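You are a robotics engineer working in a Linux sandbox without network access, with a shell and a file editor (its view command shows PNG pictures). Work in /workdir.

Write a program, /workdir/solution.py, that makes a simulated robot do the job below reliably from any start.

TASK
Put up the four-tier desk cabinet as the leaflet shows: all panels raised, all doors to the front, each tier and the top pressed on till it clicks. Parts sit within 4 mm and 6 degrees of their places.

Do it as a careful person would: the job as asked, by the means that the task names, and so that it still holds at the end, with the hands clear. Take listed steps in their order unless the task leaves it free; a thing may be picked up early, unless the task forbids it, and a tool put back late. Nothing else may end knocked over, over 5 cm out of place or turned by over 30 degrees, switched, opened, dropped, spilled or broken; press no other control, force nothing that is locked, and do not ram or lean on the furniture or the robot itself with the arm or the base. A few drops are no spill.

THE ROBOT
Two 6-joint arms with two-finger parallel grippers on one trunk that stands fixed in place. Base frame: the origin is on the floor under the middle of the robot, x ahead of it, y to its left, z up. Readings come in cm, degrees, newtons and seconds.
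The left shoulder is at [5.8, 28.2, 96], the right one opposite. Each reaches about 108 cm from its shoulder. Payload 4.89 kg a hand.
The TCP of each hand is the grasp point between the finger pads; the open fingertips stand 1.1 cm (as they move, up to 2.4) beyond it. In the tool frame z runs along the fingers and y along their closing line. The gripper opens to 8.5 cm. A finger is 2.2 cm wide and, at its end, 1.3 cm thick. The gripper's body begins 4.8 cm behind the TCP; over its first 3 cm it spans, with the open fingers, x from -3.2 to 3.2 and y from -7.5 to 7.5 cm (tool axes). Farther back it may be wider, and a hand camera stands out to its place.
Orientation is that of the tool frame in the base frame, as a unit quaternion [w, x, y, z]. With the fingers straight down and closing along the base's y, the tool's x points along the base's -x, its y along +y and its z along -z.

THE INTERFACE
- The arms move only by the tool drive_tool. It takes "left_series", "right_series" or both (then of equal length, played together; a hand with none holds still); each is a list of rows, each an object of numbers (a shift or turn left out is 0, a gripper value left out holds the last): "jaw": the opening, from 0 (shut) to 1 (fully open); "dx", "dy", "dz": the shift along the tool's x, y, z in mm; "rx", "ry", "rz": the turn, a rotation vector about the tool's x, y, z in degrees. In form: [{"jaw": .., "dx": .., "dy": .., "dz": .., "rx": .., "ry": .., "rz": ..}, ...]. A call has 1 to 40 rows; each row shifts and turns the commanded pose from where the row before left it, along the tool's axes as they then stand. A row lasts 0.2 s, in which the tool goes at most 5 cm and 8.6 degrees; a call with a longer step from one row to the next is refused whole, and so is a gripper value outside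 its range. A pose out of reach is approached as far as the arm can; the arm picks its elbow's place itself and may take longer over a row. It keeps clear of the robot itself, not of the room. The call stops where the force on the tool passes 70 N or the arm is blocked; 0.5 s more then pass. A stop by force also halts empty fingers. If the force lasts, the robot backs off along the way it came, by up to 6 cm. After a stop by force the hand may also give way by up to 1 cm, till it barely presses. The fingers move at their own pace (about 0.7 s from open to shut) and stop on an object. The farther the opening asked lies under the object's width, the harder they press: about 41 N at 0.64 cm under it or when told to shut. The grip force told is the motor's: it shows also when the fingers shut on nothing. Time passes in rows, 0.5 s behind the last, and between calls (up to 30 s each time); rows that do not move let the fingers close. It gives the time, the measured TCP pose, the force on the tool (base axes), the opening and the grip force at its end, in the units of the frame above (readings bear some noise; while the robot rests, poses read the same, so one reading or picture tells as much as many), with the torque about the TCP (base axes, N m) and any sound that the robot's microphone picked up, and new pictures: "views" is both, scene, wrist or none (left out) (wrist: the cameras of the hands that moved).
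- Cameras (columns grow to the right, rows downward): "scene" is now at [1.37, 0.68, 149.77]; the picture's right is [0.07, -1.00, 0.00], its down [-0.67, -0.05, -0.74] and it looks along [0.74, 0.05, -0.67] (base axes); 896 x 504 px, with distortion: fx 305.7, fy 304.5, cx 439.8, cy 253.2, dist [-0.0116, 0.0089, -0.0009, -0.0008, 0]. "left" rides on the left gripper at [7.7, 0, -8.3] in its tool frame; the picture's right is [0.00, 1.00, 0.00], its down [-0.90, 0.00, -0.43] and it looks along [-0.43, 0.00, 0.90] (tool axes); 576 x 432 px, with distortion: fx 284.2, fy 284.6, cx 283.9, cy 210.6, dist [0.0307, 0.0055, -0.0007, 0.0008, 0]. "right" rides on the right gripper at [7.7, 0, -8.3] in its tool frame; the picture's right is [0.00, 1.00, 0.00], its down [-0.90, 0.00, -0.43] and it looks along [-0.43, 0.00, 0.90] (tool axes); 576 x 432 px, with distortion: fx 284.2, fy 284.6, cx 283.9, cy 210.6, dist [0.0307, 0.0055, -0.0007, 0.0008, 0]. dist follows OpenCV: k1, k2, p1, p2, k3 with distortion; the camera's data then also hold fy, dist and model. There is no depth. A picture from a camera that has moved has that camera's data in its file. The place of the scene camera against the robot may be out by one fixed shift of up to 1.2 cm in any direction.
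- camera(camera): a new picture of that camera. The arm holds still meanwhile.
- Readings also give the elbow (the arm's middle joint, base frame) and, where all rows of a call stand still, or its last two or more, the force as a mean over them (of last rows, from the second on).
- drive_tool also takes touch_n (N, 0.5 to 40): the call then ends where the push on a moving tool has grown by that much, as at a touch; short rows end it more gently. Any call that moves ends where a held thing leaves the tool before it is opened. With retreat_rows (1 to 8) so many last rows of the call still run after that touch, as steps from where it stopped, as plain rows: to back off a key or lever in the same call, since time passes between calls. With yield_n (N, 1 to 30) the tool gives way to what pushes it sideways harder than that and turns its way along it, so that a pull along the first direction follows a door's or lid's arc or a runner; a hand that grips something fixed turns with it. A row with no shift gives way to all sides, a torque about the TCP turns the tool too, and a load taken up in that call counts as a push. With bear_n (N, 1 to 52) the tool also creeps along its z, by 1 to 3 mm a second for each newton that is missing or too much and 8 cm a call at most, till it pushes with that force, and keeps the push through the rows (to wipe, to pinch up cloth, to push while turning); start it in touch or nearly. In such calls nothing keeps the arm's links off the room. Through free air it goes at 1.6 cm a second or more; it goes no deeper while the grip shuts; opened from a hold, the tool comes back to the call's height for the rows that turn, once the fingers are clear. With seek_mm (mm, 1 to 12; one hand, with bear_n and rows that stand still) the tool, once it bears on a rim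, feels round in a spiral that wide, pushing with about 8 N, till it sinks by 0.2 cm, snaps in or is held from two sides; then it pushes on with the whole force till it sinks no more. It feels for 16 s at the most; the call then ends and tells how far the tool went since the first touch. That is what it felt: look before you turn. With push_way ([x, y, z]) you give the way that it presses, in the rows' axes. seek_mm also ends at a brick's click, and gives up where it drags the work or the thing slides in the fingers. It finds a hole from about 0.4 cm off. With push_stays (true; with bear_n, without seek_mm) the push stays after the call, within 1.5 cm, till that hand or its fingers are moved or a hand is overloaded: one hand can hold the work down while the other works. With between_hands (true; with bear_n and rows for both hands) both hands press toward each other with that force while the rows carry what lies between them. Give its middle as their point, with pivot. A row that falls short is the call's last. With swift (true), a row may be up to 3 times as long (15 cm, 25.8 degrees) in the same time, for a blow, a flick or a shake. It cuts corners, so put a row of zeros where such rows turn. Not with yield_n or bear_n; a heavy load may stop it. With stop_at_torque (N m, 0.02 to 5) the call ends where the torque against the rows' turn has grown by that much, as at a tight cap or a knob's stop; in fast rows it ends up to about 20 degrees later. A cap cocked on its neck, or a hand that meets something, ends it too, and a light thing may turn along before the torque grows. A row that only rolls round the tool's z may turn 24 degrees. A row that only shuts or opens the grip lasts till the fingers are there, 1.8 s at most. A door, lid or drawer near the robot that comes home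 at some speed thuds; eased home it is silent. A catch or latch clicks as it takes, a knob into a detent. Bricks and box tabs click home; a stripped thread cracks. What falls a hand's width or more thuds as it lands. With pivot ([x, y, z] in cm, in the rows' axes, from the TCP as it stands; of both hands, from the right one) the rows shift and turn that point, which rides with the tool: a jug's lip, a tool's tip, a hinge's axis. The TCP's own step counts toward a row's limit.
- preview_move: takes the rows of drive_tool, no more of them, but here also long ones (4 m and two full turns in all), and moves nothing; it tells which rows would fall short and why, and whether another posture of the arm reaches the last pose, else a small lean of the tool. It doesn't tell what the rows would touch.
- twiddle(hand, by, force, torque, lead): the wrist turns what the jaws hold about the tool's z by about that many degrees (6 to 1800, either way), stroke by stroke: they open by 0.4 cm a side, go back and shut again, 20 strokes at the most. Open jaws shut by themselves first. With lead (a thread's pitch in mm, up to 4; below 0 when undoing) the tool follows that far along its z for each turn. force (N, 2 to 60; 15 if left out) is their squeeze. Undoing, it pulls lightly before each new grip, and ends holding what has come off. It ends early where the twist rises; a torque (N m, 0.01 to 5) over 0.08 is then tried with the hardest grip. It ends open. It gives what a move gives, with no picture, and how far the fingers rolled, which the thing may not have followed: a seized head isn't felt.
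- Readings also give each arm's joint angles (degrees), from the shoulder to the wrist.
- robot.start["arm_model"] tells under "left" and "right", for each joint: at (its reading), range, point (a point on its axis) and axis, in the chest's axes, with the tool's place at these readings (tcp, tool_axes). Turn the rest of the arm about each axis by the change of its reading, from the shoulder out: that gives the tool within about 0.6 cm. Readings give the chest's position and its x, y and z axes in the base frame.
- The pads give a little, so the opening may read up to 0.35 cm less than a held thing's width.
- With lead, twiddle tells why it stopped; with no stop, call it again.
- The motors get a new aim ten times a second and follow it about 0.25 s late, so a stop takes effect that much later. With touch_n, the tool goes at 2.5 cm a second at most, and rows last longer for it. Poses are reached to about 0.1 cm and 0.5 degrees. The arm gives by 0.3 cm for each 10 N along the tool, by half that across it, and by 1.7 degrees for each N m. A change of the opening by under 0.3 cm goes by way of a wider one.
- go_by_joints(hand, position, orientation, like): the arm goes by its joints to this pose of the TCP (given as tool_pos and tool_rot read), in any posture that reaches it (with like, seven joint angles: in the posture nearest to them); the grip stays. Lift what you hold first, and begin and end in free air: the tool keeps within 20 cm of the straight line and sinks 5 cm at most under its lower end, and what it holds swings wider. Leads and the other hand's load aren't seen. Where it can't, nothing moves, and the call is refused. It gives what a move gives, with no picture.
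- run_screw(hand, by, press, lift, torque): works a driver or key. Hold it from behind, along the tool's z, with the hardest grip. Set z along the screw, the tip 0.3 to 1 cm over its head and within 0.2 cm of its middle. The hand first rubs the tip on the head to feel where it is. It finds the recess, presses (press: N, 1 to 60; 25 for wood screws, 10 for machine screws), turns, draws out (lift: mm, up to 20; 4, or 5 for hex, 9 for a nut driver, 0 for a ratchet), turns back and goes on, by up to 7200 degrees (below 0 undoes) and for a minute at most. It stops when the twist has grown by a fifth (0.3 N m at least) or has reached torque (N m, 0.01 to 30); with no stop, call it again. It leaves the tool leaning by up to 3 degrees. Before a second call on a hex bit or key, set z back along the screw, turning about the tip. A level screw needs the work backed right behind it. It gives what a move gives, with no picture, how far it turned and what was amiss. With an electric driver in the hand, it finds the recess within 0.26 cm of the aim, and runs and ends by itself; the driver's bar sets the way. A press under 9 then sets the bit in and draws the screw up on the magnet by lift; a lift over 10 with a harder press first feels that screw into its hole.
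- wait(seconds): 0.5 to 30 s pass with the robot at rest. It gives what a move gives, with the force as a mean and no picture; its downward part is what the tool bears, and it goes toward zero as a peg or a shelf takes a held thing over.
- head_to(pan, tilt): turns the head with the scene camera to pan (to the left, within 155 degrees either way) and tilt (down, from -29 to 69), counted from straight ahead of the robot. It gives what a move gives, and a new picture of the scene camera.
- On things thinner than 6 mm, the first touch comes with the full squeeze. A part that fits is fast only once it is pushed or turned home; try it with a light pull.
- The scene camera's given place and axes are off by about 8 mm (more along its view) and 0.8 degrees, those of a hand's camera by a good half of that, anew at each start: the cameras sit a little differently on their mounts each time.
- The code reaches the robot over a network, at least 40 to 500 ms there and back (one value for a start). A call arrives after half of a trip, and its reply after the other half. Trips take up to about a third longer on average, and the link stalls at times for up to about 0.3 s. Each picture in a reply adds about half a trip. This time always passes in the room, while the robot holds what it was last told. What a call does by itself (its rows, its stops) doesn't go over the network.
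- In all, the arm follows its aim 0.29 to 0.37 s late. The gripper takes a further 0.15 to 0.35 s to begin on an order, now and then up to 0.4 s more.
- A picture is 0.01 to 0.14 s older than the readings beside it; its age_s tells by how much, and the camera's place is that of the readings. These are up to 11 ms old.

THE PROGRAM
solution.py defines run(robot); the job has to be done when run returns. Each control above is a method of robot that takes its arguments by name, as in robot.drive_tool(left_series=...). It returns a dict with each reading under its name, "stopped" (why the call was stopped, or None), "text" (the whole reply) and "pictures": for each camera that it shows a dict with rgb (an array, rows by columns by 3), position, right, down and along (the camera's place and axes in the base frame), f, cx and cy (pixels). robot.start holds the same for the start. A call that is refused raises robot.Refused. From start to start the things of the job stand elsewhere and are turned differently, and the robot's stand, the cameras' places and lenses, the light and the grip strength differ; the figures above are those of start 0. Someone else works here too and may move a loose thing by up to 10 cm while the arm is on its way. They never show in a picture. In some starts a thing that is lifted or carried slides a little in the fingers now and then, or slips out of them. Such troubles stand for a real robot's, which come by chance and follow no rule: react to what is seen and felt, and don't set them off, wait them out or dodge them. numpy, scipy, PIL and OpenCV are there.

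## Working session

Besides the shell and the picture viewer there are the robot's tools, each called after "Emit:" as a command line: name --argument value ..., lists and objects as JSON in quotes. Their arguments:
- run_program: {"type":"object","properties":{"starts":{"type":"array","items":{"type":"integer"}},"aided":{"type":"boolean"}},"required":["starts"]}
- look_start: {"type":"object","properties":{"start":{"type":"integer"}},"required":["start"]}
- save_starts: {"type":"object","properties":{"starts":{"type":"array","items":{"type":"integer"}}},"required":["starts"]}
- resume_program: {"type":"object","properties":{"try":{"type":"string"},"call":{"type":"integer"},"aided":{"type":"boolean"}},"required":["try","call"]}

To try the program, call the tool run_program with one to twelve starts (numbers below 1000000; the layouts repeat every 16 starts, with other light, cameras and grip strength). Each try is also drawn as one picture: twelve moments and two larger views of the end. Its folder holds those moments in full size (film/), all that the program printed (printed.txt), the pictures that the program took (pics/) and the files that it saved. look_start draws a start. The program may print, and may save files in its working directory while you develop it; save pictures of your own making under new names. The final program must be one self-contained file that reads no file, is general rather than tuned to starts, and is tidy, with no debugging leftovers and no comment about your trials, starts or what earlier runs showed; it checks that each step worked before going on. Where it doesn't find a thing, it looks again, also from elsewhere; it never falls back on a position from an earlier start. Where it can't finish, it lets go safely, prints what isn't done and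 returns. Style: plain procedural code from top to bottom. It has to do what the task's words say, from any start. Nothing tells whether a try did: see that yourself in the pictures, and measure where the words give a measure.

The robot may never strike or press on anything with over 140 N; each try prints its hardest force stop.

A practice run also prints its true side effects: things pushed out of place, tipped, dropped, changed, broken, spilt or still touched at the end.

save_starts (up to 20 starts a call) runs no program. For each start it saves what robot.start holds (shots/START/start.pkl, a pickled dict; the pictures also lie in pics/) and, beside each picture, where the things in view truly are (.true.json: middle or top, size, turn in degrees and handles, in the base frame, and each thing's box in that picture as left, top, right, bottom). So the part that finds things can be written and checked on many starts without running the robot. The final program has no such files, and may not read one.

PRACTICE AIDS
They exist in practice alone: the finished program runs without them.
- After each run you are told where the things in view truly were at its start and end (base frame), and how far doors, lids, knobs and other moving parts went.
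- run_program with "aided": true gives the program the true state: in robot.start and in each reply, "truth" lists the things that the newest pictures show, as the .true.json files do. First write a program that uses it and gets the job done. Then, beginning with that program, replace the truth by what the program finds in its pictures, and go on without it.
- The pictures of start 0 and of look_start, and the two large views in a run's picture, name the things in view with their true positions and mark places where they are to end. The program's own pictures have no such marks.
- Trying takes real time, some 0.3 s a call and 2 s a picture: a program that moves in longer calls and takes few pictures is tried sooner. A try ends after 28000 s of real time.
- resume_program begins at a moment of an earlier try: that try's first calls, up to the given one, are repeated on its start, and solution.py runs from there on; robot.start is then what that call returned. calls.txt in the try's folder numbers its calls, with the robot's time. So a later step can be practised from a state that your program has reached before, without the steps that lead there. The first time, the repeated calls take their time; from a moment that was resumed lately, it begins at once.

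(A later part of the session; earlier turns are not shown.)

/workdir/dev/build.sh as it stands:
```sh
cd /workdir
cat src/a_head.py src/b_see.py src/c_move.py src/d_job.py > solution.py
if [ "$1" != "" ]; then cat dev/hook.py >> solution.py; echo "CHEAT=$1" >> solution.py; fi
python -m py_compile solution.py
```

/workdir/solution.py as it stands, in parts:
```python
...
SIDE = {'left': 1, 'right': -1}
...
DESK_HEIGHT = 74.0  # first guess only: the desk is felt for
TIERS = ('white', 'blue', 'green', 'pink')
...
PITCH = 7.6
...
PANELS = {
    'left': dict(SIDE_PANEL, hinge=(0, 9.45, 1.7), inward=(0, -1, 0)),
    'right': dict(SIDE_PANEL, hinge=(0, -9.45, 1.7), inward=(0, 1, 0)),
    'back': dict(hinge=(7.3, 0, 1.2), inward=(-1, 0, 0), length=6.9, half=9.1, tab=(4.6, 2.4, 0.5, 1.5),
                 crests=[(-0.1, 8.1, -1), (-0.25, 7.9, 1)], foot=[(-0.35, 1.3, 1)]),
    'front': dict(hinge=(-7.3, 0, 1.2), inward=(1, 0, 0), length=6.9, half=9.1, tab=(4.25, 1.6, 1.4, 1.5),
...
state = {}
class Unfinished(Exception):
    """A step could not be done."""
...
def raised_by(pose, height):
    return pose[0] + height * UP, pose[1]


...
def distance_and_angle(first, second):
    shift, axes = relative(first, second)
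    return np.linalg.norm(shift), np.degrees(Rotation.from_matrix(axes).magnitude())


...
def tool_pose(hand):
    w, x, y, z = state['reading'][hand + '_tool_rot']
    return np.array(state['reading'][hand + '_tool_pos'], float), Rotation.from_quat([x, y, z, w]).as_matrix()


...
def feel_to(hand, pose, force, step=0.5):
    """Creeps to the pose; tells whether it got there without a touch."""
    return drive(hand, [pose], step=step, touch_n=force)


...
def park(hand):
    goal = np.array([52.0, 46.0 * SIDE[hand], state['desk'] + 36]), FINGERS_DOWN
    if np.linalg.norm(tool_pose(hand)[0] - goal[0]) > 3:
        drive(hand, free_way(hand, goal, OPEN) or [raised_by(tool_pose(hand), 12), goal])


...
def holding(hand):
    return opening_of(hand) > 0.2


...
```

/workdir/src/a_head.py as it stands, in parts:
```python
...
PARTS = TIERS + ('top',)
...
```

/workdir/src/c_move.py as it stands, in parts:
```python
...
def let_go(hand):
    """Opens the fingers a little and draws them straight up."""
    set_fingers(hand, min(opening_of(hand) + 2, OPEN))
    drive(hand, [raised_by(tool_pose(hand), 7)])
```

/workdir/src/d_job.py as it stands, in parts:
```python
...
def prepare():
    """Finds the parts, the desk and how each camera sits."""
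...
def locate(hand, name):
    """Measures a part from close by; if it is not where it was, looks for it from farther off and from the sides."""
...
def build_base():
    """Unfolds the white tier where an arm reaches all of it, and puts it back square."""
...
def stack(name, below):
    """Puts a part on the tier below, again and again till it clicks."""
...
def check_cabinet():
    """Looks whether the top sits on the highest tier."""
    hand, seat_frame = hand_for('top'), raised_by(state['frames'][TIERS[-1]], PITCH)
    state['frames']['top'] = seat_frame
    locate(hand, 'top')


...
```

```bash
cd /workdir && cat src/d_job.py
```

```text
# ---------------------------------------------------------------- looking

def look(hand):
    reply = state['robot'].camera(camera=hand)
    listen(reply)
    return make_view(hand, reply['pictures'][hand], tool_pose(hand), opening_of(hand))


def aim(target, distance, lean, spin):
    """The tool's pose at which its camera has the target in the clear part of the picture."""
    axes = tool_axes(SQUARE, lean, spin)
    return target - distance * axes @ turn(LEFTWARD, -22) @ UP - axes @ CAMERA_ON_TOOL, axes


def look_at(hand, target, distance, spin=0):
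    """A view of the target, as steep as the arm's reach and the parts allow."""
    for twist, farther, lean in product((0, -20, 20, -40, 40), (0, 5), (0, 5, 10, 15, 20, 26, 32)):
        pose = aim(target, distance + farther, lean, spin + twist)
        if reach_left(hand, pose) > 1.5 and room_left(pose, OPEN) > 2.5 and travel(hand, pose, OPEN):
            return look(hand)
    return None


def survey():
    """Finds all parts from above; returns each hand's view."""
    for x, y, height in ((60, 20, 48), (68, 12, 46), (56, 30, 52), (72, 26, 42)):
        views, frames = {}, {}
        for hand, s in SIDE.items():
            camera = np.array([x, s * y, state['desk'] + height])
            travel(hand, (camera - FINGERS_DOWN @ CAMERA_ON_TOOL, FINGERS_DOWN), OPEN)
            views[hand] = look(hand)
        for name in TIERS[1:] + ('white', 'top'):
            yaws = np.arange(-88, 90, 4) if name == 'top' else np.arange(-48, 49, 4)
            fits = [search_part(views[hand], name, level(x + 25, s * y, state['desk'], 0), 32, yaws,
                                slack=(2, 2, 1, 0, 0, 10), taken=frames.values()) for hand, s in SIDE.items()]
            frame, share = max(fits, key=lambda fit: fit[1])
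            if share > 0.62:
                frames[name] = level(*frame[0][:2], state['desk'], yaw_of(frame[1]))
        if len(frames) == len(PARTS):
            state['frames'] = frames
            return views
    raise Unfinished('the parts were not all found')


def measure_desk(views):
    """Sees where the desk ends and feels how high it is."""
    frames = list(state['frames'].values())
    bounds = {hand: desk_bounds(view, frames) for hand, view in views.items()}
    nearest = min(origin[0] for origin, _ in frames) - HALF[0]
    state['front'] = np.clip(max(front for front, _ in bounds.values()), nearest - 6, nearest)
    state['ends'] = bounds['right'][1], bounds['left'][1]
    spots = grid(state['front'] + np.arange(5, 16), np.arange(state['ends'][0] + 5, state['ends'][1] - 5))
    x, y = spots[distance_to(spots, frames).argmax()]
    hand = 'left' if y > 0 else 'right'
    pose = np.array([x, y, state['desk'] + fingertip(0)]), FINGERS_DOWN
    if not travel(hand, raised_by(pose, 8), 0) or feel_to(hand, raised_by(pose, -4), 3, 0.3):
        raise Unfinished('the desk was not felt')
    state['desk'] = tool_pose(hand)[0][2] - fingertip(0)
    drive(hand, [raised_by(pose, 10)])
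    for origin, _ in frames:
        origin[2] = state['desk']


def calibrate(hand, overview):
    """Looks at the parts from several sides to learn how the camera sits; tells whether the views agree."""
    s, frames = SIDE[hand], state['frames']
    near = min(TIERS, key=lambda name: frames[name][0][0] - s * frames[name][0][1])
    views = [overview] + [look_at(hand, frames[name][0], distance, spin)
                          for name, distance, spin in ((near, 30, -80 * s), (near, 30, 80 * s), ('white', 27, 0))]
    if any(view is None for view in views):
        return False
    for _ in range(2):
        sightings = sightings_in(views, search=True)
        if len(sightings) < 4:
            return False
        solve_mount(hand, sightings)
    return all(any(name == near for _, name, _ in sightings_in([view], search=False)) for view in views[:3])


def prepare():
    """Finds the parts, the desk and how each camera sits."""
    pending = list(SIDE)
    for attempt in range(4):
        views = survey()
        if attempt == 0:
            measure_desk(views)
        pending = [hand for hand in pending if not calibrate(hand, views[hand])]
        if not pending:
            return
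        state['mount'].update({hand: np.zeros(6) for hand in pending})
    raise Unfinished('the cameras gave no views that agree')


def panel_states(view, name, frame):
    """For each panel: True if it stands, False if it lies, None if it may lean in between."""
    states = dict(state['raised'][name])
    for panel, believed in states.items():
        lying, standing = (support(find_edges(view, frame, panel_edges(name, panel, up), 2)) for up in (False, True))
        if max(lying, standing) > 0.4:
            states[panel] = bool(standing > lying)
        elif believed and standing < 0.15:
            states[panel] = None
    return states


def recognise(view, name, radius):
    """The part's frame and panels in this view, with how well they fit."""
    frame = state['frames'][name]
    others = [other for key, other in state['frames'].items() if key != name and abs(other[0][2] - frame[0][2]) < 3]
    fit, _ = search_part(view, name, frame, radius, yaw_of(frame[1]) + np.arange(-88, 89, 4), taken=others)
    states = panel_states(view, name, fit)
    fit, share = fit_part(view, name, fit, states)
    return fit, states, share


def locate(hand, name):
    """Measures a part from close by; if it is not where it was, looks for it from farther off and from the sides."""
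    for distance, spin in ((27, 0), (44, 0), (44, -35), (44, 35), (27, -25), (27, 25), (55, 0)):
        for _ in range(3):
            frame = state['frames'][name]
            view = look_at(hand, frame[0], distance, spin)
            if view is None:
                break
            fit, states, share = recognise(view, name, 12 if distance < 30 else 24)
            if share < 0.55:
                break
            state['frames'][name] = fit
            if distance < 30 and np.linalg.norm(fit[0] - frame[0]) < 2.5:
                state['raised'][name] = states
                return fit
            distance, spin = 27, 0
    raise Unfinished('the %s part was not found' % name)


# ---------------------------------------------------------------- raising the panels

def panel_plan(hand, panel):
    """Tool axes in the tier's frame, the slant of the grip on the tab, how far that is lifted, the slant of the push."""
    if panel == 'back':
        return FINGERS_DOWN, 47, 68, 20
    if panel == 'front':
        return FINGERS_DOWN, 20, 68, 0
    return tool_axes(SQUARE, 0, -90 * SIDE[hand]), 25 if panel == hand else 36, 56, 8


def tab_pose(hand, panel, angle):
    """The tool's pose in the tier's frame as it holds the ends of a panel's tab, with the panel at this angle."""
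    upright, slant, _, _ = panel_plan(hand, panel)
    hinge, along, out, pivot = panel_axes(panel, angle)
    distance, width, _, _ = PANELS[panel]['tab']
    axes = turn(pivot, angle - slant) @ upright
    flank = axes[:, 0] * np.sign(upright[:, 0] @ PANELS[panel]['inward'])
    held = hinge + distance * along + out + 0.1 * min(1, angle / 20) * UP
    return held + (0.4 - fingertip(width)) * axes[:, 2] - 0.7 * flank, axes


def push_pose(hand, panel, angle, short=0.0):
    """The tool's pose in the tier's frame as the shut fingers touch the inside of a panel's edge."""
    upright, _, _, slant = panel_plan(hand, panel)
    hinge, along, out, pivot = panel_axes(panel, angle)
    inward = np.array(PANELS[panel]['inward'], float)
    axes = turn(pivot, -slant) @ upright
    flank = axes[:, 0] * np.sign(axes[:, 0] @ inward)
    edge = hinge + PANELS[panel]['length'] * along - 0.17 * out
    return edge + 1.1 * flank - 1.4 * axes[:, 2] + short * inward, axes


def working_margin(hand, name, frame):
    """How much reach and room the hand has to spare for the panels that still lie, with the tier at this frame."""
    margin = 10.0
    for panel, up in state['raised'][name].items():
        if not up:
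            lift = panel_plan(hand, panel)[2]
            for local in (tab_pose(hand, panel, 0), tab_pose(hand, panel, lift), push_pose(hand, panel, 85)):
                pose = placed(frame, local)
                margin = min(margin, reach_left(hand, pose), room_left(pose, 4.4, [name]) - 1)
    return margin


def push_panel(hand, frame, panel):
    """Pushes a half-raised panel on till it snaps upright."""
    first = panel_plan(hand, panel)[2] - 10
    start = placed(frame, push_pose(hand, panel, first, 0.6))
    now = tool_pose(hand)
    axes = frame[1] @ FINGERS_DOWN if panel == 'back' else now[1]
    height = frame[0][2] + 13
    clear = now[0] + 2.4 * (now[1][:, 2] - axes[:, 2])
    drive(hand, [(np.append(clear[:2], max(height, clear[2])), axes)])
    drive(hand, 3 * [(np.append(start[0][:2], height), start[1])], 0)
    if feel_to(hand, start, 6):
        drive(hand, [placed(frame, push_pose(hand, panel, angle)) for angle in np.linspace(first, 85, 10)])
        drive(hand, [placed(frame, push_pose(hand, panel, 85, 0.8))])
    drive(hand, [raised_by(tool_pose(hand), 5)])


def raise_panel(hand, name, panel):
    """Lifts a lying panel by its tab till it stays, then pushes it upright; a leaning one is only pushed."""
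    frame, states = state['frames'][name], state['raised'][name]
    width = PANELS[panel]['tab'][1]
    if states[panel] is None:
        if travel(hand, raised_by(placed(frame, push_pose(hand, panel, 60)), 6), 0):
            push_panel(hand, frame, panel)
            states[panel] = True
    elif take(hand, placed(frame, tab_pose(hand, panel, 0)), width, width + 1.6, 9, width - 0.5):
        lift = panel_plan(hand, panel)[2]
        drive(hand, [placed(frame, tab_pose(hand, panel, angle)) for angle in np.linspace(0, lift, 14)[1:]])
        states[panel] = None
        set_fingers(hand, width + 1.4)
        push_panel(hand, frame, panel)


# ---------------------------------------------------------------- moving the parts on the desk

def on_desk(name):
    return state['frames'][name][0][2] < state['desk'] + 3


def gaps_to_others(name, middles, yaws):
    """Least gap from the part, at these middles and yaws, to the other parts on the desk."""
    return np.min([gap_between(middles, yaws, other) - (0 if folded(key) else TAB_REACH)
                   for key, other in state['frames'].items() if key != name and on_desk(key)], 0)


def free_place(name, x, y, gap=2.5):
    """The frame nearest to x, y at which the part stands square, on the desk and apart from the others."""
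    spots = grid(np.arange(state['front'] + HALF[0] + 1, state['front'] + 32, 0.5),
                 np.arange(state['ends'][0] + HALF[1] + 0.5, state['ends'][1] - HALF[1] - 0.5, 0.5))
    crowding = np.maximum(gap - gaps_to_others(name, spots, np.zeros(len(spots))), 0)
    cost = np.hypot(2 * (spots[:, 0] - x), spots[:, 1] - y) + 30 * crowding
    return level(*spots[cost.argmin()], state['desk'], 0)


def sliding_way(name, goal):
    """Frames by which the part slides to the goal, keeping off the others and off the desk's back."""
    first, last = (np.array([*frame[0][:2], yaw_of(frame[1])]) for frame in (state['frames'][name], goal))
    low, high = np.minimum(first, last), np.maximum(first, last)
    vias = grid(np.linspace(max(low[0] - 4, state['front'] + 6), high[0], 9), np.linspace(low[1] - 8, high[1] + 8, 17),
                np.linspace(low[2], high[2], 5))[:, None]
    shares = np.linspace(0, 1, 13)[:, None]
    paths = np.concatenate([first + shares * (vias - first), vias + shares[1:] * (last - vias)], 1)
    lengths = np.linalg.norm(np.diff(paths, axis=1) * [1, 1, 0.2], axis=2)
    inside = np.minimum(paths[..., 1] - state['ends'][0], state['ends'][1] - paths[..., 1]) - 6
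    gaps = np.minimum(gaps_to_others(name, paths, paths[..., 2]), inside)[:, 1:]
    x, y, yaw = vias[(lengths * (1 + 3 * np.maximum(2.5 - gaps, 0) ** 2)).sum(1).argmin(), 0]
    return [level(x, y, state['desk'], yaw), goal]


def side_tab_grip(side, lean):
    """The tool's pose in a folded tier's frame as it holds a side panel's tab across its thickness."""
    axes = tool_axes(SQUARE, lean)
    return np.array([0, 5.0 * SIDE[side], 2.2 + 1.1 * np.sin(np.radians(lean))]) - fingertip(0) * axes[:, 2], axes


def wall_grip(side, lean):
    """The tool's pose in a tier's frame as it holds a raised side panel, in front of the tab."""
    axes = tool_axes(SQUARE, lean)
    return np.array([-2.9, 9.45 * SIDE[side], 4.0]) - fingertip(0) * axes[:, 2], axes


def slide(hand, name, goal):
    """Slides a tier over the desk to the goal."""
    frame = state['frames'][name]
    way = [frame] + sliding_way(name, goal)
    standing = state['raised'][name][hand]

    def margin(grip):
        poses = [placed(stop, grip) for stop in way]
        return min(min(3, reach_left(hand, pose), room_left(pose, 2.4, [name])) for pose in poses)

    grip = max([(wall_grip if standing else side_tab_grip)(hand, lean) for lean in (15, 22, 30, 38, 45)], key=margin)
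    if take(hand, placed(frame, grip), 0.47, 2.4, 7 if standing else 4):
        stops = [stop for a, b in zip(way, way[1:]) for stop in between(a, b, 1.5, 3.0)]
        drive(hand, [raised_by(placed(stop, grip), 0.15) for stop in [frame] + stops])
        origin, axes = held_frame(hand, grip)
        state['frames'][name] = level(*origin[:2], state['desk'], yaw_of(axes))
        let_go(hand)


def slide_till_there(hand, name, goal):
    for _ in range(6):
        distance, angle = distance_and_angle(locate(hand, name), goal)
        if distance < 1.0 and angle < 3:
            return
        slide(hand, name, goal)
    raise Unfinished('the %s tier could not be moved into place' % name)


def unfold(hand, name):
    """Raises the sides, then the back and the door frame, looking before and after each."""
    s = SIDE[hand]
    for _ in range(24):
        frame = locate(hand, name)
        lying = [panel for panel in (OTHER[hand], hand, 'back', 'front') if not state['raised'][name][panel]]
        aside = 22 if name == 'white' else max(s * state['frames']['white'][0][1] + 35, 24)
        bench = free_place(name, state['front'], s * aside)
        cramped = working_margin(hand, name, frame) < min(1.0, working_margin(hand, name, bench) - 1.0)
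        if state['raised'][name][hand] is None:
            raise_panel(hand, name, hand)
        elif cramped or abs(yaw_of(frame[1])) > 12:
            slide(hand, name, bench)
        elif lying:
            raise_panel(hand, name, lying[0])
        else:
            return
    raise Unfinished('the panels of the %s tier are not all raised' % name)


def build_base():
    """Unfolds the white tier where an arm reaches all of it, and puts it back square."""
    x, y, _ = state['frames']['white'][0]
    hand = 'left' if sum(state['ends']) > 0 else 'right'
    for name in TIERS[1:]:
        if gap_between(np.array([state['front'] + 9, 22.0 * SIDE[hand]]), 0.0, state['frames'][name]) < 2:
            slide_till_there(hand, name, free_place(name, state['front'], 46 * SIDE[hand]))
    unfold(hand, 'white')
    slide_till_there(hand, 'white', free_place('white', np.clip(state['front'] + 12, x - 2.5, x), y, gap=1.0))


# ---------------------------------------------------------------- stacking

def clicked(name):
    """Whether this part's latch has been heard; each part above the white tier gives one click."""
    return state['clicks'] >= PARTS.index(name)


def see_held(hand, name, expected):
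    """The held part's frame in the tool's axes, near the expected one, and how well it fits."""
    view = look(hand)
    slack = (0.1, 0.1, 0.3, 1, 0.5, 0.5) if name == 'top' else (0.25, 0.15, 0.25, 0.5, 1, 0.5)
    fit, share = fit_part(view, name, placed(view['tool'], expected), state['raised'][name], slack, (12, 6, 3, 2))
    return relative(view['tool'], fit), share


def carry(hand, grip, stops):
    """Moves the held part from frame to frame; tells whether the fingers still hold it."""
    stops = [stop for a, b in zip([held_frame(hand, grip)] + stops, stops) for stop in between(a, b, 3.5, 5.0)]
    drive(hand, [placed(stop, grip) for stop in stops])
    return holding(hand)


def bring_over(hand, name, grip, beside, target):
    """Lifts the held part beside the stack and brings it over it; tells whether it still sits in the fingers as taken."""
    seen, first_share = see_held(hand, name, relative(grip, BASE))
    low = [raised_by(stop, 2.5) for stop in [state['frames'][name]] + sliding_way(name, beside)]
    for stops in (low + [raised_by(beside, target[0][2] + CLEARANCE - beside[0][2])], [raised_by(target, CLEARANCE)]):
        if not carry(hand, grip, stops):
            return False
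        now, share = see_held(hand, name, seen)
        distance, angle = distance_and_angle(seen, now)
        if share < 0.55 * first_share or distance > 0.5 or angle > 2.5:
            return False
    return True


def seat(hand, name, grip, target):
    """Lowers the held part till it sinks into its seat, feeling round if it rests on the walls."""
    for du, dv in ((0, 0), (0.3, 0), (-0.3, 0), (0, 0.3), (0, -0.3)):
        pose = placed(shifted(target, np.array([du, dv, 0, 0, 0, 0])), grip)
        if not feel_to(hand, raised_by(pose, 1.1), 4):
            return False
        touched = not feel_to(hand, raised_by(pose, -0.8), 4, 0.15)
        height = tool_pose(hand)[0][2] - pose[0][2]
        if clicked(name) or touched and abs(height) < 0.24 or not holding(hand):
            return True
        drive(hand, [raised_by(tool_pose(hand), 1.1 - height)])
    return False


def press_till_click(hand, name):
    for force in (8, 14, 20):
        if not clicked(name):
            press_down(hand, force)


def press_floor(hand, name):
    """Presses on the middle of a seated tier's floor till it clicks."""
    origin, axes = state['frames'][name]
    for lean in (5, 10, 15):
        tool = tool_axes(axes, lean)
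        pose = origin + FLOOR * UP - fingertip(0) * tool[:, 2], tool
        if reach_left(hand, raised_by(pose, 9)) > 1:
            break
    if travel(hand, raised_by(pose, 9), 0):
        if feel_to(hand, raised_by(pose, 1), 4) and not feel_to(hand, raised_by(pose, -0.6), 4, 0.2):
            press_till_click(hand, name)
        drive(hand, [raised_by(pose, 9)])


def set_down(hand, name, grip, place, target):
    """Brings the held part back to a place on the desk; if it has left the fingers, notes where it should lie."""
    now = held_frame(hand, grip)
    height = max(now[0][2], target[0][2] + CLEARANCE)
    stops = [raised_by(frame, height - frame[0][2]) for frame in (now, place)] + [raised_by(place, 5.5)]
    if holding(hand) and carry(hand, grip, stops):
        feel_to(hand, placed(raised_by(place, -1), grip), 4, 0.3)
    origin, axes = held_frame(hand, grip)
    on_stack = np.linalg.norm((origin - target[0])[:2]) < 9
    state['frames'][name] = level(*origin[:2], target[0][2] if on_stack else state['desk'], yaw_of(axes))
    let_go(hand)


def put_on(hand, name, grip, target):
    """Seats the held part on the stack and presses it; one that does not go on is brought back to the desk."""
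    grip = grip_as_taken(hand, state['frames'][name], grip)
    beside = free_place(name, target[0][0], target[0][1] + 29 * SIDE[hand], gap=4.5)
    if not (on_desk(name) and bring_over(hand, name, grip, beside, target) and seat(hand, name, grip, target)):
        set_down(hand, name, grip, beside, target)
        return
    state['frames'][name] = target
    if name == 'top' and holding(hand):
        press_till_click(hand, name)
    let_go(hand)
    if name != 'top' and not clicked(name):
        press_floor(hand, name)


def handle_grip(spin, lean):
    """The tool's pose in the top's frame as it holds the handle: by its ends with no spin, else across it."""
    axes = tool_axes(SQUARE, lean, spin)
    width = 2 * HANDLE[0 if spin else 1]
    return (1.15 + 1.1 * abs(np.sin(np.radians(lean)))) * UP - fingertip(width) * axes[:, 2], axes, width


def plan_top(hand, target):
    """Of the top's two like frames and its grips, those with which the arm best reaches both it and the target."""
    origin, axes = state['frames']['top']
    plans = []
    for half_turn, spin, lean in product((0, 180), (-90, 0, 90), range(-40, 41, 10)):
        frame = origin, axes @ turn(UP, half_turn)
        *grip, width = handle_grip(spin, lean)
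        pose, swing = placed(frame, grip), yaw_of(frame[1])
        if abs(swing) < 110 and abs(swing + spin) < 115:
            stretched = pose, raised_by(pose, 6), raised_by(placed(target, grip), CLEARANCE)
            margin = min(2.5, room_left(pose, width + 1, ['top']), *(reach_left(hand, stop) for stop in stretched))
            plans.append((3 * margin + 3 * (spin != 0) - 0.03 * abs(lean) - 0.01 * abs(swing), frame, grip, width))
    return max(plans, key=lambda plan: plan[0])[1:]


def hand_for(name):
    return 'left' if state['frames'][name][0][1] > state['frames']['white'][0][1] else 'right'


def measure_seat(hand, below):
    """Measures the highest tier of the stack, and so the whole stack; returns the frame of the next part."""
    frame = locate(hand, below)
    for depth, name in enumerate(TIERS[TIERS.index(below)::-1]):
        state['frames'][name] = raised_by(frame, -depth * PITCH)
    return raised_by(frame, PITCH)


def stack(name, below):
    """Puts a part on the tier below, again and again till it clicks."""
    for _ in range(12):
        hand = hand_for(name)
        if name != 'top' and on_desk(name):
            unfold(hand, name)
        target = measure_seat(hand, below) if on_desk(name) else raised_by(state['frames'][below], PITCH)
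        frame = locate(hand, name)
        if name == 'top':
            frame, grip, width = plan_top(hand, target)
            state['frames'][name] = frame
        else:
            grip, width = wall_grip(hand, 15), 0.44
        if not clicked(name) and take(hand, placed(frame, grip), width, min(width + 2, OPEN), 4 if name == 'top' else 7):
            put_on(hand, name, grip, target)
        if clicked(name):
            return
    raise Unfinished('the %s part is not on' % name)


def check_cabinet():
    """Looks whether the top sits on the highest tier."""
    hand, seat_frame = hand_for('top'), raised_by(state['frames'][TIERS[-1]], PITCH)
    state['frames']['top'] = seat_frame
    locate(hand, 'top')


def run(robot):
    state.update(robot=robot, reading=robot.start, desk=DESK_HEIGHT, clicks=0, frames={},
                 mount={hand: np.zeros(6) for hand in SIDE},
                 raised={name: {} if name == 'top' else dict.fromkeys(PANELS, False) for name in PARTS})
    try:
        prepare()
        build_base()
        for below, name in zip(PARTS, PARTS[1:]):
            stack(name, below)
        check_cabinet()
        print('The cabinet is up.')
    except (Unfinished, robot.Refused) as reason:
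        print('Not finished: %s. Not yet on: %s.' % (reason, ', '.join(PARTS[state['clicks'] + 1:]) or 'nothing'))
    for hand in SIDE:
        park(hand)
```

```bash
cd /workdir && cat dev/hook.py && cat dev/resume.py && cat dev/summ.py
```

```text
# ---- development wrapper
import pickle
np.set_printoptions(precision=2, suppress=True, linewidth=200)
LOG=open('log.txt','w'); DEV={'n':0,'truth':{}}
def log(*a): print('%.0f'%state['reading']['clock'],*a,file=LOG,flush=True)
def tname(n): return 'desk cabinet top' if n=='top' else n+' desk tier'
def true_frame(T,n):
    t=T.get(tname(n))
    if t is None: return None
    c=np.array(t['centre'][:2]); yaw=t['yaw']+90
    p=[T.get(tname(n)+' '+k) for k in ('left side panel','right side panel')]
    if all(p):
        d=np.array(p[0]['pivot'])-p[1]['pivot']; y2=np.degrees(np.arctan2(-d[0],d[1])); yaw=np.clip(y2,yaw-.5,yaw+.5)
        c=(c+np.array(p[0]['pivot'][:2])+p[1]['pivot'][:2])/3
    return level(*c,t['centre'][2]-(1.3 if n=='top' else 1.2),yaw)
def true_angles(T,n):
    return {k:(T.get(tname(n)+' '+m) or {}).get('now',-1) for k,m in dict(left='left side panel',right='right side panel',back='back panel',front='door frame',ld='left door',rd='right door').items()}
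def fs(f): return np.array([*f[0],yaw_of(f[1])])
class Spy:
    def __init__(s,r): s.r=r; s.start=r.start; s.Refused=r.Refused; s.calls=0
    def camera(s,camera):
        r=s.r.camera(camera=camera); s.calls+=1; DEV['truth']={t['name']:t for t in r.get('truth') or []}
        pic={k:v for k,v in r['pictures'][camera].items() if k!='rgb'}
        pickle.dump(dict(pic=pic,png=cv2.imencode('.png',r['pictures'][camera]['rgb'][:,:,::-1])[1],truth=r.get('truth') or [],hand=camera,state={k:v for k,v in state['reading'].items() if k not in('pictures','truth')},
            own={k:v for k,v in state.items() if k not in('robot','reading')}),open('%03d.pkl'%s.calls,'wb'))
        for l in r['text'].split('\n'):
            if 'heard' in l: log('  cam',l)
        return r
    def drive_tool(s,**k):
        r=s.r.drive_tool(**k); s.calls+=1; h='left' if 'left_series' in k else 'right'
        extra=[l[:130] for l in r['text'].split('\n') if not l.startswith(('left_','right_','chest','head pan','clock','truth','left joints','right joints'))]
        log('   #%d'%s.calls,h[0],len(k[h+'_series']),{a:b for a,b in k.items() if a in('touch_n','bear_n')} or '',np.array(r[h+'_tool_pos']),'F',r[h+'_wrist_force'],'op',r[h+'_opening'],*extra)
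        return r
def traced(f):
    def g(*a,**k):
        log(f.__name__,*[fs(x) if isinstance(x,(tuple,list)) else x for x in a if isinstance(x,(str,int,float,tuple,list))])
        r=f(*a,**k)
        if r is not None and not isinstance(r,dict): log(' ->',f.__name__,fs(r) if isinstance(r,tuple) else r)
        return r
    return g
for _n in 'survey calibrate raise_panel slide take seat press_floor put_on set_down bring_over stack check_cabinet unfold build_base'.split():
    if _n in globals(): globals()[_n]=traced(globals()[_n])
_recognise=recognise
def recognise(view,name,radius):
    frame=state['frames'][name]
    fit,states,share=_recognise(view,name,radius)
    t=true_frame(DEV['truth'],name); ang=true_angles(DEV['truth'],name)
    log('SEE #%d'%state['robot'].calls,name,fs(fit),'%.2f'%share,''.join({True:'U',False:'f',None:'?'}[v] for v in states.values()),
        *(['err',fs(fit)-fs(t),[round(a) for a in ang.values()]] if t else []))
    if CHEAT and t and name!='top' and max(ang.values())>5:
        return (np.append(t[0][:2],frame[0][2]),t[1]),{p:True if ang[p]>87 else False if ang[p]<5 else None for p in PANELS},1.0
    return fit,states,share
_see_held=see_held
def see_held(hand,name,expected):
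    seen,share=_see_held(hand,name,expected)
    d=relative(expected,seen); t=DEV['truth'].get(tname(name)) or {}
    log('HELD #%d'%state['robot'].calls,name,'%.2f'%share,d[0],Rotation.from_matrix(d[1]).as_rotvec(degrees=True),'expected',fs(placed(tool_pose(hand),expected)),'true',t.get('centre'),t.get('yaw'),t.get('tilt'))
    return seen,share
FAULTS={}; DEV['carry']=0
_carry=carry
def carry(hand,grip,stops):
    DEV['carry']+=1; f=FAULTS.get(DEV['carry'])
    if f is None: return _carry(hand,grip,stops)
    path=[s for a,b in zip([held_frame(hand,grip)]+stops,stops) for s in between(a,b,1.,2.)]
    path=path[:max(1,int(round(f*len(path))))]
    drive(hand,[placed(s,grip) for s in path[2::3]+path[-1:]]); log('DROP at',fs(held_frame(hand,grip)))
    set_fingers(hand,min(OPEN,opening_of(hand)+0.35)); send(hand,[{}]*3); set_fingers(hand,0)
    return holding(hand)
_run=run
def run(robot):
    state['reading']=robot.start
    _run(Spy(robot)); log('END',state['clicks'],state['desk'],state.get('front'),state.get('ends'),state['mount'])
"""usage: resume.py run n cheat < body   -> solution.py that starts with the state saved at camera call n"""
import sys,pickle,base64,subprocess,textwrap
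run,n,cheat=sys.argv[1:4]
own=pickle.load(open('/workdir/runs/%s/%03d.pkl'%(run,int(n)),'rb'))['own']
subprocess.run(['sh','/workdir/dev/build.sh',cheat],check=True)
body=textwrap.indent(sys.stdin.read(),'    ')
open('/workdir/solution.py','a').write('''
import base64
def run(robot):
    state.update(pickle.loads(base64.b64decode(%r)))
    state['robot']=Spy(robot); state['robot'].calls=%d
    state['reading']=robot.start
    state['reading']=robot.wait(seconds=0.5); state['robot'].calls+=1
%s
'''%(base64.b64encode(pickle.dumps(own)),int(n),body))
import sys,re,glob,collections,numpy as np
for run in sorted(glob.glob('/workdir/runs/%s_start*'%sys.argv[1])):
    L=open(run+'/log.txt').read().split('\n')
    c=collections.Counter(l.split()[1] for l in L if len(l.split())>1)
    sh=[];er=[]
    for l in L:
        m=re.match(r'\d+ SEE #(\d+) (\w+) \[.*?\] ([\d.]+) (\S*) ?(?:err \[(.*?)\] (\[.*\]))?',l)
        if m:
            sh.append(float(m[3]))
            if m[5]:
                e=np.array(m[5].split(),float); e[3]=(e[3]+90)%180-90; er.append(np.abs(e)); ang=eval(m[6])
                bad=m[2]!='top' and any(a>=0 and s!=('U' if a>85 else 'f' if a<5 else '?') for s,a in zip(m[4],ang))
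                if bad or max(abs(e[:2]))>.2 or abs(e[3])>.8 or float(m[3])<.62 or max(ang[4:])>2: print('   ',l[:140])
            elif float(m[3])<.62: print('   ',l[:140])
        elif 'False' in l and '->' in l or re.search(r'set_down|note_fall|heard: (?!snap)|held thing|blocked|passe|Not fin|out of reach',l): print('   ',l[:220])
        elif 'HELD' in l:
            m=re.search(r'HELD #\d+ \w+ ([\d.]+) \[(.*?)\] \[(.*?)\]',l)
            if float(m[1])<.55 or np.abs(np.array(m[2].split(),float)).max()>.22 or np.abs(np.array(m[3].split(),float)).max()>1.2: print('   ',l[:200])
    F=[np.linalg.norm(eval(m[1])) for l in L for m in [re.search(r'F (\[.*?\])',l)] if m]
    print(run.split('/')[-1],{k:c[k] for k in 'survey SEE raise_panel slide take put_on seat press_floor'.split()},'min share %.2f'%min(sh),'max err',np.max(er,0).round(2) if er else '','Fmax %.0f'%max(F),[l[:12] for l in L if ' END' in l])
```

```bash
cd /workdir && python - <<'E'
p='src/d_job.py'
s=open(p).read()
i=s.index('def check_cabinet():')
s=s[:i]+'''def check_cabinet():
    """Looks whether the top sits square on the highest tier."""
    state['frames']['top'] = seat_frame = raised_by(state['frames'][TIERS[-1]], PITCH)
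    distance, angle = distance_and_angle(locate('right', 'top'), seat_frame)
    if distance > 0.4 or min(angle, 180 - angle) > 6:
        raise Unfinished('the top sits %.1f cm off its place' % distance)


def release(hand):
    """Sets down whatever the hand still grips."""
    if holding(hand) and state['reading'][hand + '_finger_force'] > 10:
        feel_to(hand, raised_by(tool_pose(hand), -40), 4)
        let_go(hand)


def run(robot):
    state.update(robot=robot, reading=robot.start, desk=DESK_HEIGHT, clicks=0, frames={},
                 mount={hand: np.zeros(6) for hand in SIDE},
                 raised={name: {} if name == 'top' else dict.fromkeys(PANELS, False) for name in PARTS})
    try:
        prepare()
        build_base()
        for below, name in zip(PARTS, PARTS[1:]):
            stack(name, below)
        check_cabinet()
        print('The cabinet is up.')
    except (Unfinished, robot.Refused) as reason:
        print('Not finished: %s. Not yet on: %s.' % (reason, ', '.join(PARTS[state['clicks'] + 1:]) or 'nothing'))
        for hand in SIDE:
            release(hand)
    for hand in SIDE:
        park(hand)
'''
open(p,'w').write(s)
E
cp solution.py dev/solution_016.py; sh dev/build.sh False && echo built
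```

```text
built
```

Emit:
run_program --starts '[7,3]' --aided true

```text
start 7: the program ran to its end; ended at 909 s after 385 calls; force stops 0; side effects: none; picture: runs/017_start7/film.png
truly, at the start (base frame, cm): white desk tier middle [77.6, -10.2, 75.2], turned -85.0 degrees; blue desk tier middle [73.4, 13.4, 75.2], turned -86.0 degrees; green desk tier middle [71.7, -34.0, 75.2], turned -88.0 degrees; pink desk tier middle [93.5, 14.1, 75.2], turned -95.0 degrees; desk cabinet top middle [92.3, -32.6, 75.3], turned -3.0 degrees; green desk tier right door middle [68.1, -38.1, 75.3], turned to -0.0 degrees (shut 0.0, open 95.0); green desk tier right side panel middle [71.9, -40.2, 75.8], turned to -0.0 degrees (shut 0.0, open 90.0); green desk tier door frame middle [67.6, -34.1, 75.2], turned to -0.0 degrees (shut 0.0, open 90.0); green desk tier left door middle [67.8, -30.1, 75.3], turned to -0.0 degrees (shut 0.0, open 95.0); green desk tier back panel middle [75.5, -33.8, 75.2], turned to -0.0 degrees (shut 0.0, open 90.0); green desk tier left side panel middle [71.5, -27.7, 75.8], turned to -0.0 degrees (shut 0.0, open 90.0); blue desk tier left door middle [69.4, 17.1, 75.3], turned to -0.0 degrees (shut 0.0, open 95.0); blue desk tier door frame middle [69.3, 13.1, 75.2], turned to -0.0 degrees (shut 0.0, open 90.0); blue desk tier right door middle [70.0, 9.1, 75.3], turned to -0.0 degrees (shut 0.0, open 95.0); blue desk tier left side panel middle [72.9, 19.6, 75.8], turned to -0.0 degrees (shut 0.0, open 90.0); blue desk tier right side panel middle [73.9, 7.2, 75.8], turned to -0.0 degrees (shut 0.0, open 90.0)
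truly, at the end (base frame, cm): white desk tier middle [75.3, -10.4, 75.2], turned -90.0 degrees; blue desk tier middle [75.3, -10.4, 82.8], turned -90.0 degrees; green desk tier middle [75.3, -10.4, 90.4], turned -91.0 degrees; pink desk tier middle [75.3, -10.4, 98.0], turned -91.0 degrees; pink desk tier right side panel middle [75.1, -19.9, 101.7], turned to 90.0 degrees (shut 0.0, open 90.0); pink desk tier right door middle [67.9, -14.3, 101.5], turned to 0.0 degrees (shut 0.0, open 95.0); green desk tier right side panel middle [75.2, -19.9, 94.1], turned to 90.0 degrees (shut 0.0, open 90.0); green desk tier right door middle [68.0, -14.4, 93.9], turned to 0.0 degrees (shut 0.0, open 95.0); pink desk tier door frame middle [68.1, -10.3, 101.1], turned to 90.0 degrees (shut 0.0, open 90.0); blue desk tier right side panel middle [75.2, -19.9, 86.5], turned to 90.0 degrees (shut 0.0, open 90.0); green desk tier door frame middle [68.1, -10.3, 93.5], turned to 90.0 degrees (shut 0.0, open 90.0); blue desk tier right door middle [68.0, -14.4, 86.3], turned to 0.0 degrees (shut 0.0, open 95.0); pink desk tier left door middle [68.1, -6.3, 101.5], turned to 0.0 degrees (shut 0.0, open 95.0)
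truly, parts that move: green desk tier right door turns from 0 (shut) to 95 (open) degrees: -0 at the start, -0 to -0 on the way, 0 at the end; green desk tier right side panel turns from 0 (shut) to 90 (open) degrees: -0 at the start, -0 to 90 on the way, 90 at the end; green desk tier door frame turns from 0 (shut) to 90 (open) degrees: -0 at the start, -0 to 90 on the way, 90 at the end; green desk tier left door turns from 0 (shut) to 95 (open) degrees: -0 at the start, -0 to -0 on the way, 0 at the end; green desk tier back panel turns from 0 (shut) to 90 (open) degrees: -0 at the start, -0 to 90 on the way, 90 at the end; green desk tier left side panel turns from 0 (shut) to 90 (open) degrees: -0 at the start, -0 to 90 on the way, 90 at the end; blue desk tier left door turns from 0 (shut) to 95 (open) degrees: -0 at the start, -0 to -0 on the way, 0 at the end; blue desk tier door frame turns from 0 (shut) to 90 (open) degrees: -0 at the start, -0 to 90 on the way, 90 at the end
The cabinet is up.

start 3: the program ran to its end; ended at 748 s after 365 calls; force stops 0; side effects: none; picture: runs/017_start3/film.png
truly, at the start (base frame, cm): white desk tier middle [81.8, -4.5, 75.2], turned -90.0 degrees; blue desk tier middle [77.6, 17.4, 75.2], turned -90.0 degrees; green desk tier middle [77.7, -28.3, 75.2], turned -85.0 degrees; pink desk tier middle [96.0, 23.2, 75.2], turned -87.0 degrees; desk cabinet top middle [97.5, -32.1, 75.3], turned -100.0 degrees; green desk tier door frame middle [73.6, -28.7, 75.2], turned to -0.0 degrees (shut 0.0, open 90.0); green desk tier right door middle [74.4, -32.7, 75.3], turned to -0.0 degrees (shut 0.0, open 95.0); green desk tier left door middle [73.7, -24.6, 75.3], turned to -0.0 degrees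 (shut 0.0, open 95.0); green desk tier right side panel middle [78.2, -34.6, 75.8], turned to -0.0 degrees (shut 0.0, open 90.0); green desk tier left side panel middle [77.2, -22.1, 75.8], turned to -0.0 degrees (shut 0.0, open 90.0); green desk tier back panel middle [81.5, -28.0, 75.2], turned to -0.0 degrees (shut 0.0, open 90.0); blue desk tier left door middle [73.9, 21.4, 75.3], turned to -0.0 degrees (shut 0.0, open 95.0); blue desk tier door frame middle [73.5, 17.3, 75.2], turned to -0.0 degrees (shut 0.0, open 90.0); blue desk tier left side panel middle [77.6, 23.6, 75.8], turned to -0.0 degrees (shut 0.0, open 90.0); blue desk tier right door middle [74.0, 13.3, 75.3], turned to -0.0 degrees (shut 0.0, open 95.0); blue desk tier right side panel middle [77.7, 11.1, 75.8], turned to -0.0 degrees (shut 0.0, open 90.0)
truly, at the end (base frame, cm): white desk tier middle [79.1, -4.5, 75.2], turned -90.0 degrees; blue desk tier middle [79.1, -4.5, 82.8], turned -90.0 degrees; green desk tier middle [79.1, -4.5, 90.4], turned -90.0 degrees; pink desk tier middle [79.1, -4.5, 98.0], turned -90.0 degrees; pink desk tier right side panel middle [79.1, -14.0, 101.7], turned to 90.0 degrees (shut 0.0, open 90.0); pink desk tier right door middle [71.9, -8.5, 101.5], turned to 0.0 degrees (shut 0.0, open 95.0); green desk tier right side panel middle [79.2, -14.0, 94.1], turned to 90.0 degrees (shut 0.0, open 90.0)
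truly, parts that move: green desk tier door frame turns from 0 (shut) to 90 (open) degrees: -0 at the start, -0 to 90 on the way, 90 at the end; green desk tier right door turns from 0 (shut) to 95 (open) degrees: -0 at the start, -0 to -0 on the way, 0 at the end; green desk tier left door turns from 0 (shut) to 95 (open) degrees: -0 at the start, -0 to -0 on the way, 0 at the end; green desk tier right side panel turns from 0 (shut) to 90 (open) degrees: -0 at the start, -0 to 90 on the way, 90 at the end; green desk tier left side panel turns from 0 (shut) to 90 (open) degrees: -0 at the start, -0 to 90 on the way, 90 at the end; green desk tier back panel turns from 0 (shut) to 90 (open) degrees: -0 at the start, -0 to 90 on the way, 90 at the end; blue desk tier left door turns from 0 (shut) to 95 (open) degrees: -0 at the start, -0 to -0 on the way, 0 at the end; blue desk tier door frame turns from 0 (shut) to 90 (open) degrees: -0 at the start, -0 to 90 on the way, 90 at the end
Not finished: the top sits 0.4 cm off its place. Not yet on: nothing.
```

```bash
cd /workdir && python dev/summ.py 017; tail -12 runs/017_start3/log.txt | cut -c1-220; tail -8 runs/017_start7/log.txt | cut -c1-220
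```

```text
    744 SEE #364 top [ 78.8   -4.52 104.39   0.56] 0.58  err [-0.3  -0.02 -0.01 -0.44] [-1, -1, -1, -1, -1, -1]
017_start3 {'survey': 1, 'SEE': 36, 'raise_panel': 16, 'slide': 5, 'take': 25, 'put_on': 4, 'seat': 4, 'press_floor': 2} min share 0.58 max err [0.3  0.05 0.01 0.44] Fmax 9 ['748 END 4 73']
    599 HELD #254 green 0.74 [-0.17  0.   -0.3 ] [-0.16  2.5   0.09] expected [ 75.47 -10.34  93.24  -0.65] true [75.2, -10.3, 94.1] -90.0 3
    599  -> bring_over False
    599 set_down right green [ -3.63  -9.45   6.45 180.  ] [ 70.03 -39.25  73.99   0.  ] [ 75.24 -10.36  89.19  -0.55]
017_start7 {'survey': 1, 'SEE': 39, 'raise_panel': 16, 'slide': 5, 'take': 26, 'put_on': 5, 'seat': 4, 'press_floor': 3} min share 0.73 max err [0.1  0.11 0.01 0.39] Fmax 8 ['909 END 4 73']
730 seat right top [ 0.   -1.29  3.77 90.  ] [ 79.24  -4.44 104.39   0.19]
730    #358 r 6 {'touch_n': 4} [ 79.2   -5.78 109.32] F [0.0, 0.5, -1.6] op 1.41
732    #359 r 14 {'touch_n': 4} [ 79.11  -5.82 108.28] F [1.1, -0.1, 0.9] op 1.41 stopped in row 12 (right hand): the force on the tool changed by as much as was asked; the commanded pose now lies on the row's li
735  -> seat True
735    #360 r 8 {'bear_n': 8} [ 79.12  -5.8  108.15] F [0.9, 1.2, 7.6] op 1.41 heard: snap
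737    #361 r 1  [ 79.12  -5.8  108.15] F [-0.6, 0.6, -0.4] op 3.38
739    #362 r 2  [ 79.11  -5.75 114.74] F [0.7, -0.5, -0.1] op 3.38
740 check_cabinet
740    #363 r 14  [ 74.02  -4.52 120.48] F [0.4, 0.1, -1.3] op 8.5
744 SEE #364 top [ 78.8   -4.52 104.39   0.56] 0.58  err [-0.3  -0.02 -0.01 -0.44] [-1, -1, -1, -1, -1, -1]
744    #365 r 11  [ 52.17 -46.16 110.17] F [0.6, 0.7, 0.2] op 8.5
748 END 4 73.99 66.1285178669164 (np.float64(-59.100292245321086), np.float64(50.403664248757366)) {'left': array([-0.04,  0.04,  0.44,  0.33, -0.25, -0.06]), 'right': array([ 0.4 ,  0.15, -0.43,  0.13,  0.05, -0.31])}
895    #380 r 8 {'bear_n': 8} [ 75.27 -10.27 107.76] F [0.6, -4.0, 6.6] op 1.41 heard: snap
898    #381 r 1  [ 75.27 -10.29 107.77] F [0.5, 0.0, -0.5] op 3.4
900    #382 r 2  [ 75.12 -10.17 114.35] F [0.4, 0.6, 0.6] op 3.4
902 check_cabinet
902    #383 r 13  [ 73.17 -10.45 121.01] F [-0.3, 0.3, 0.5] op 8.53
905 SEE #384 top [ 75.29 -10.43 104.39  -1.39] 0.97  err [-0.01 -0.03 -0.01 -0.39] [-1, -1, -1, -1, -1, -1]
905    #385 r 10  [ 51.92 -46.22 110.43] F [0.8, 0.3, -0.6] op 8.53
909 END 4 73.99 61.226419955829144 (np.float64(-63.24766978761596), np.float64(45.516179338482075)) {'left': array([-0.02, -0.15,  0.47,  0.13, -0.37, -0.04]), 'right': array([-0.43,  0.6 ,  0.1 ,  0.13, -0.33,  0.09])}
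```

View /workdir/runs/017_start3/film.png

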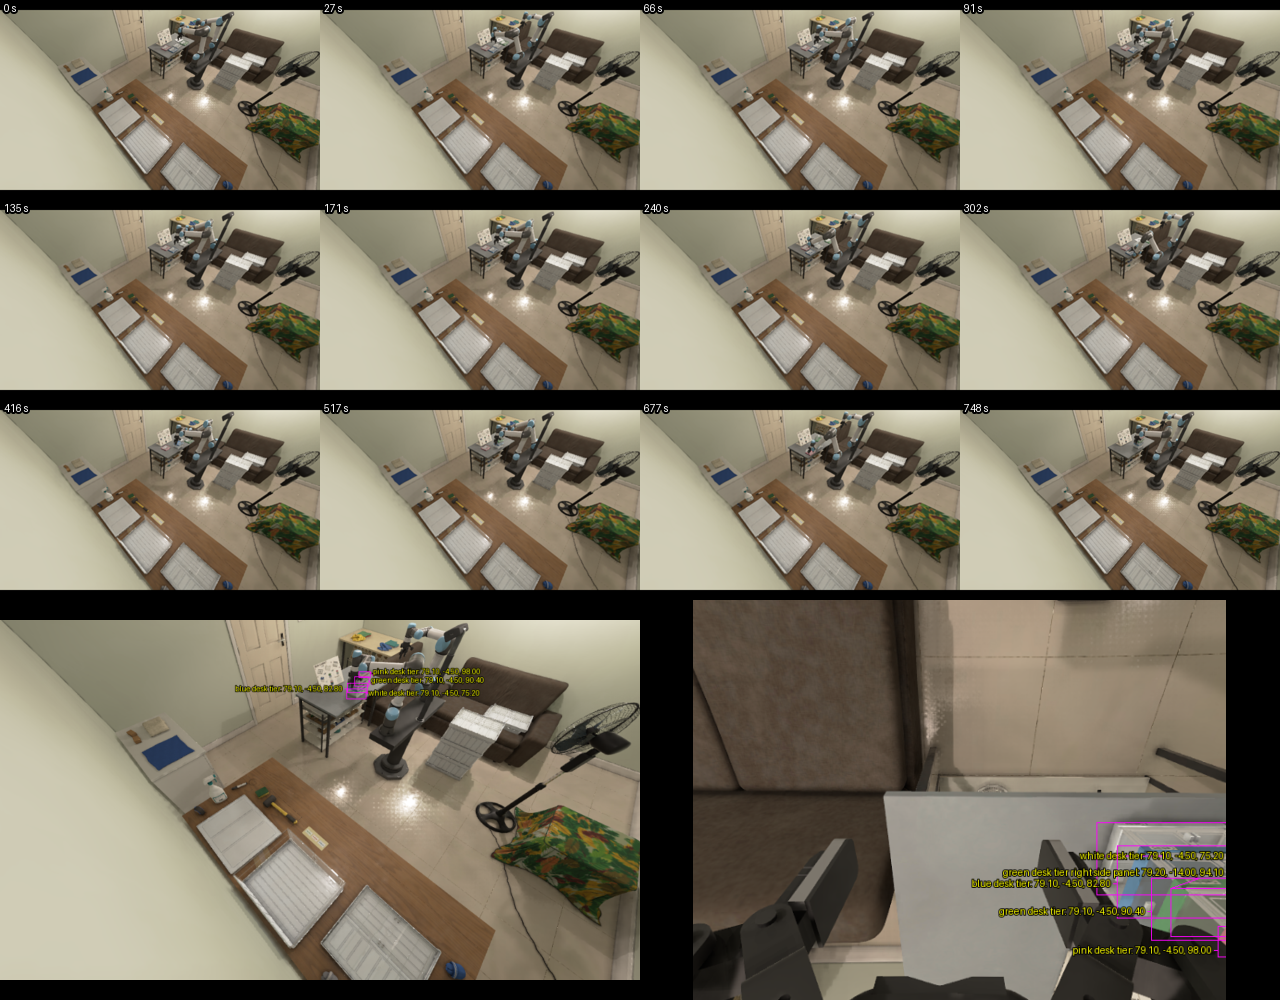

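```bash
cd /workdir && cat dev/t17.py; python dev/t17.py 017_start3:364:top 017_start7:384:top
```

```text
exec(open('/workdir/dev/data.py').read())
ims=[]
for a in sys.argv[1:]:
    run,k,n=a.split(':'); v=load2(run,int(k)); t=true_frame(v['truth'],n) or state['frames'][n]
    up={p:a>45 for p,a in true_angles(v['truth'],n).items()} if n!='top' else {}
    f,sh=fit_part(v,n,t,up); print(a,sh,err(f,t))
    ims.append(draw(v,[(n,f,up)],2.2,(400,290)))
sheet(ims,2)
017_start3:364:top 0.5724406891149993 [-0.3  -0.02 -0.44]
017_start7:384:top 0.9745445193619328 [-0.02 -0.03 -0.39]
```

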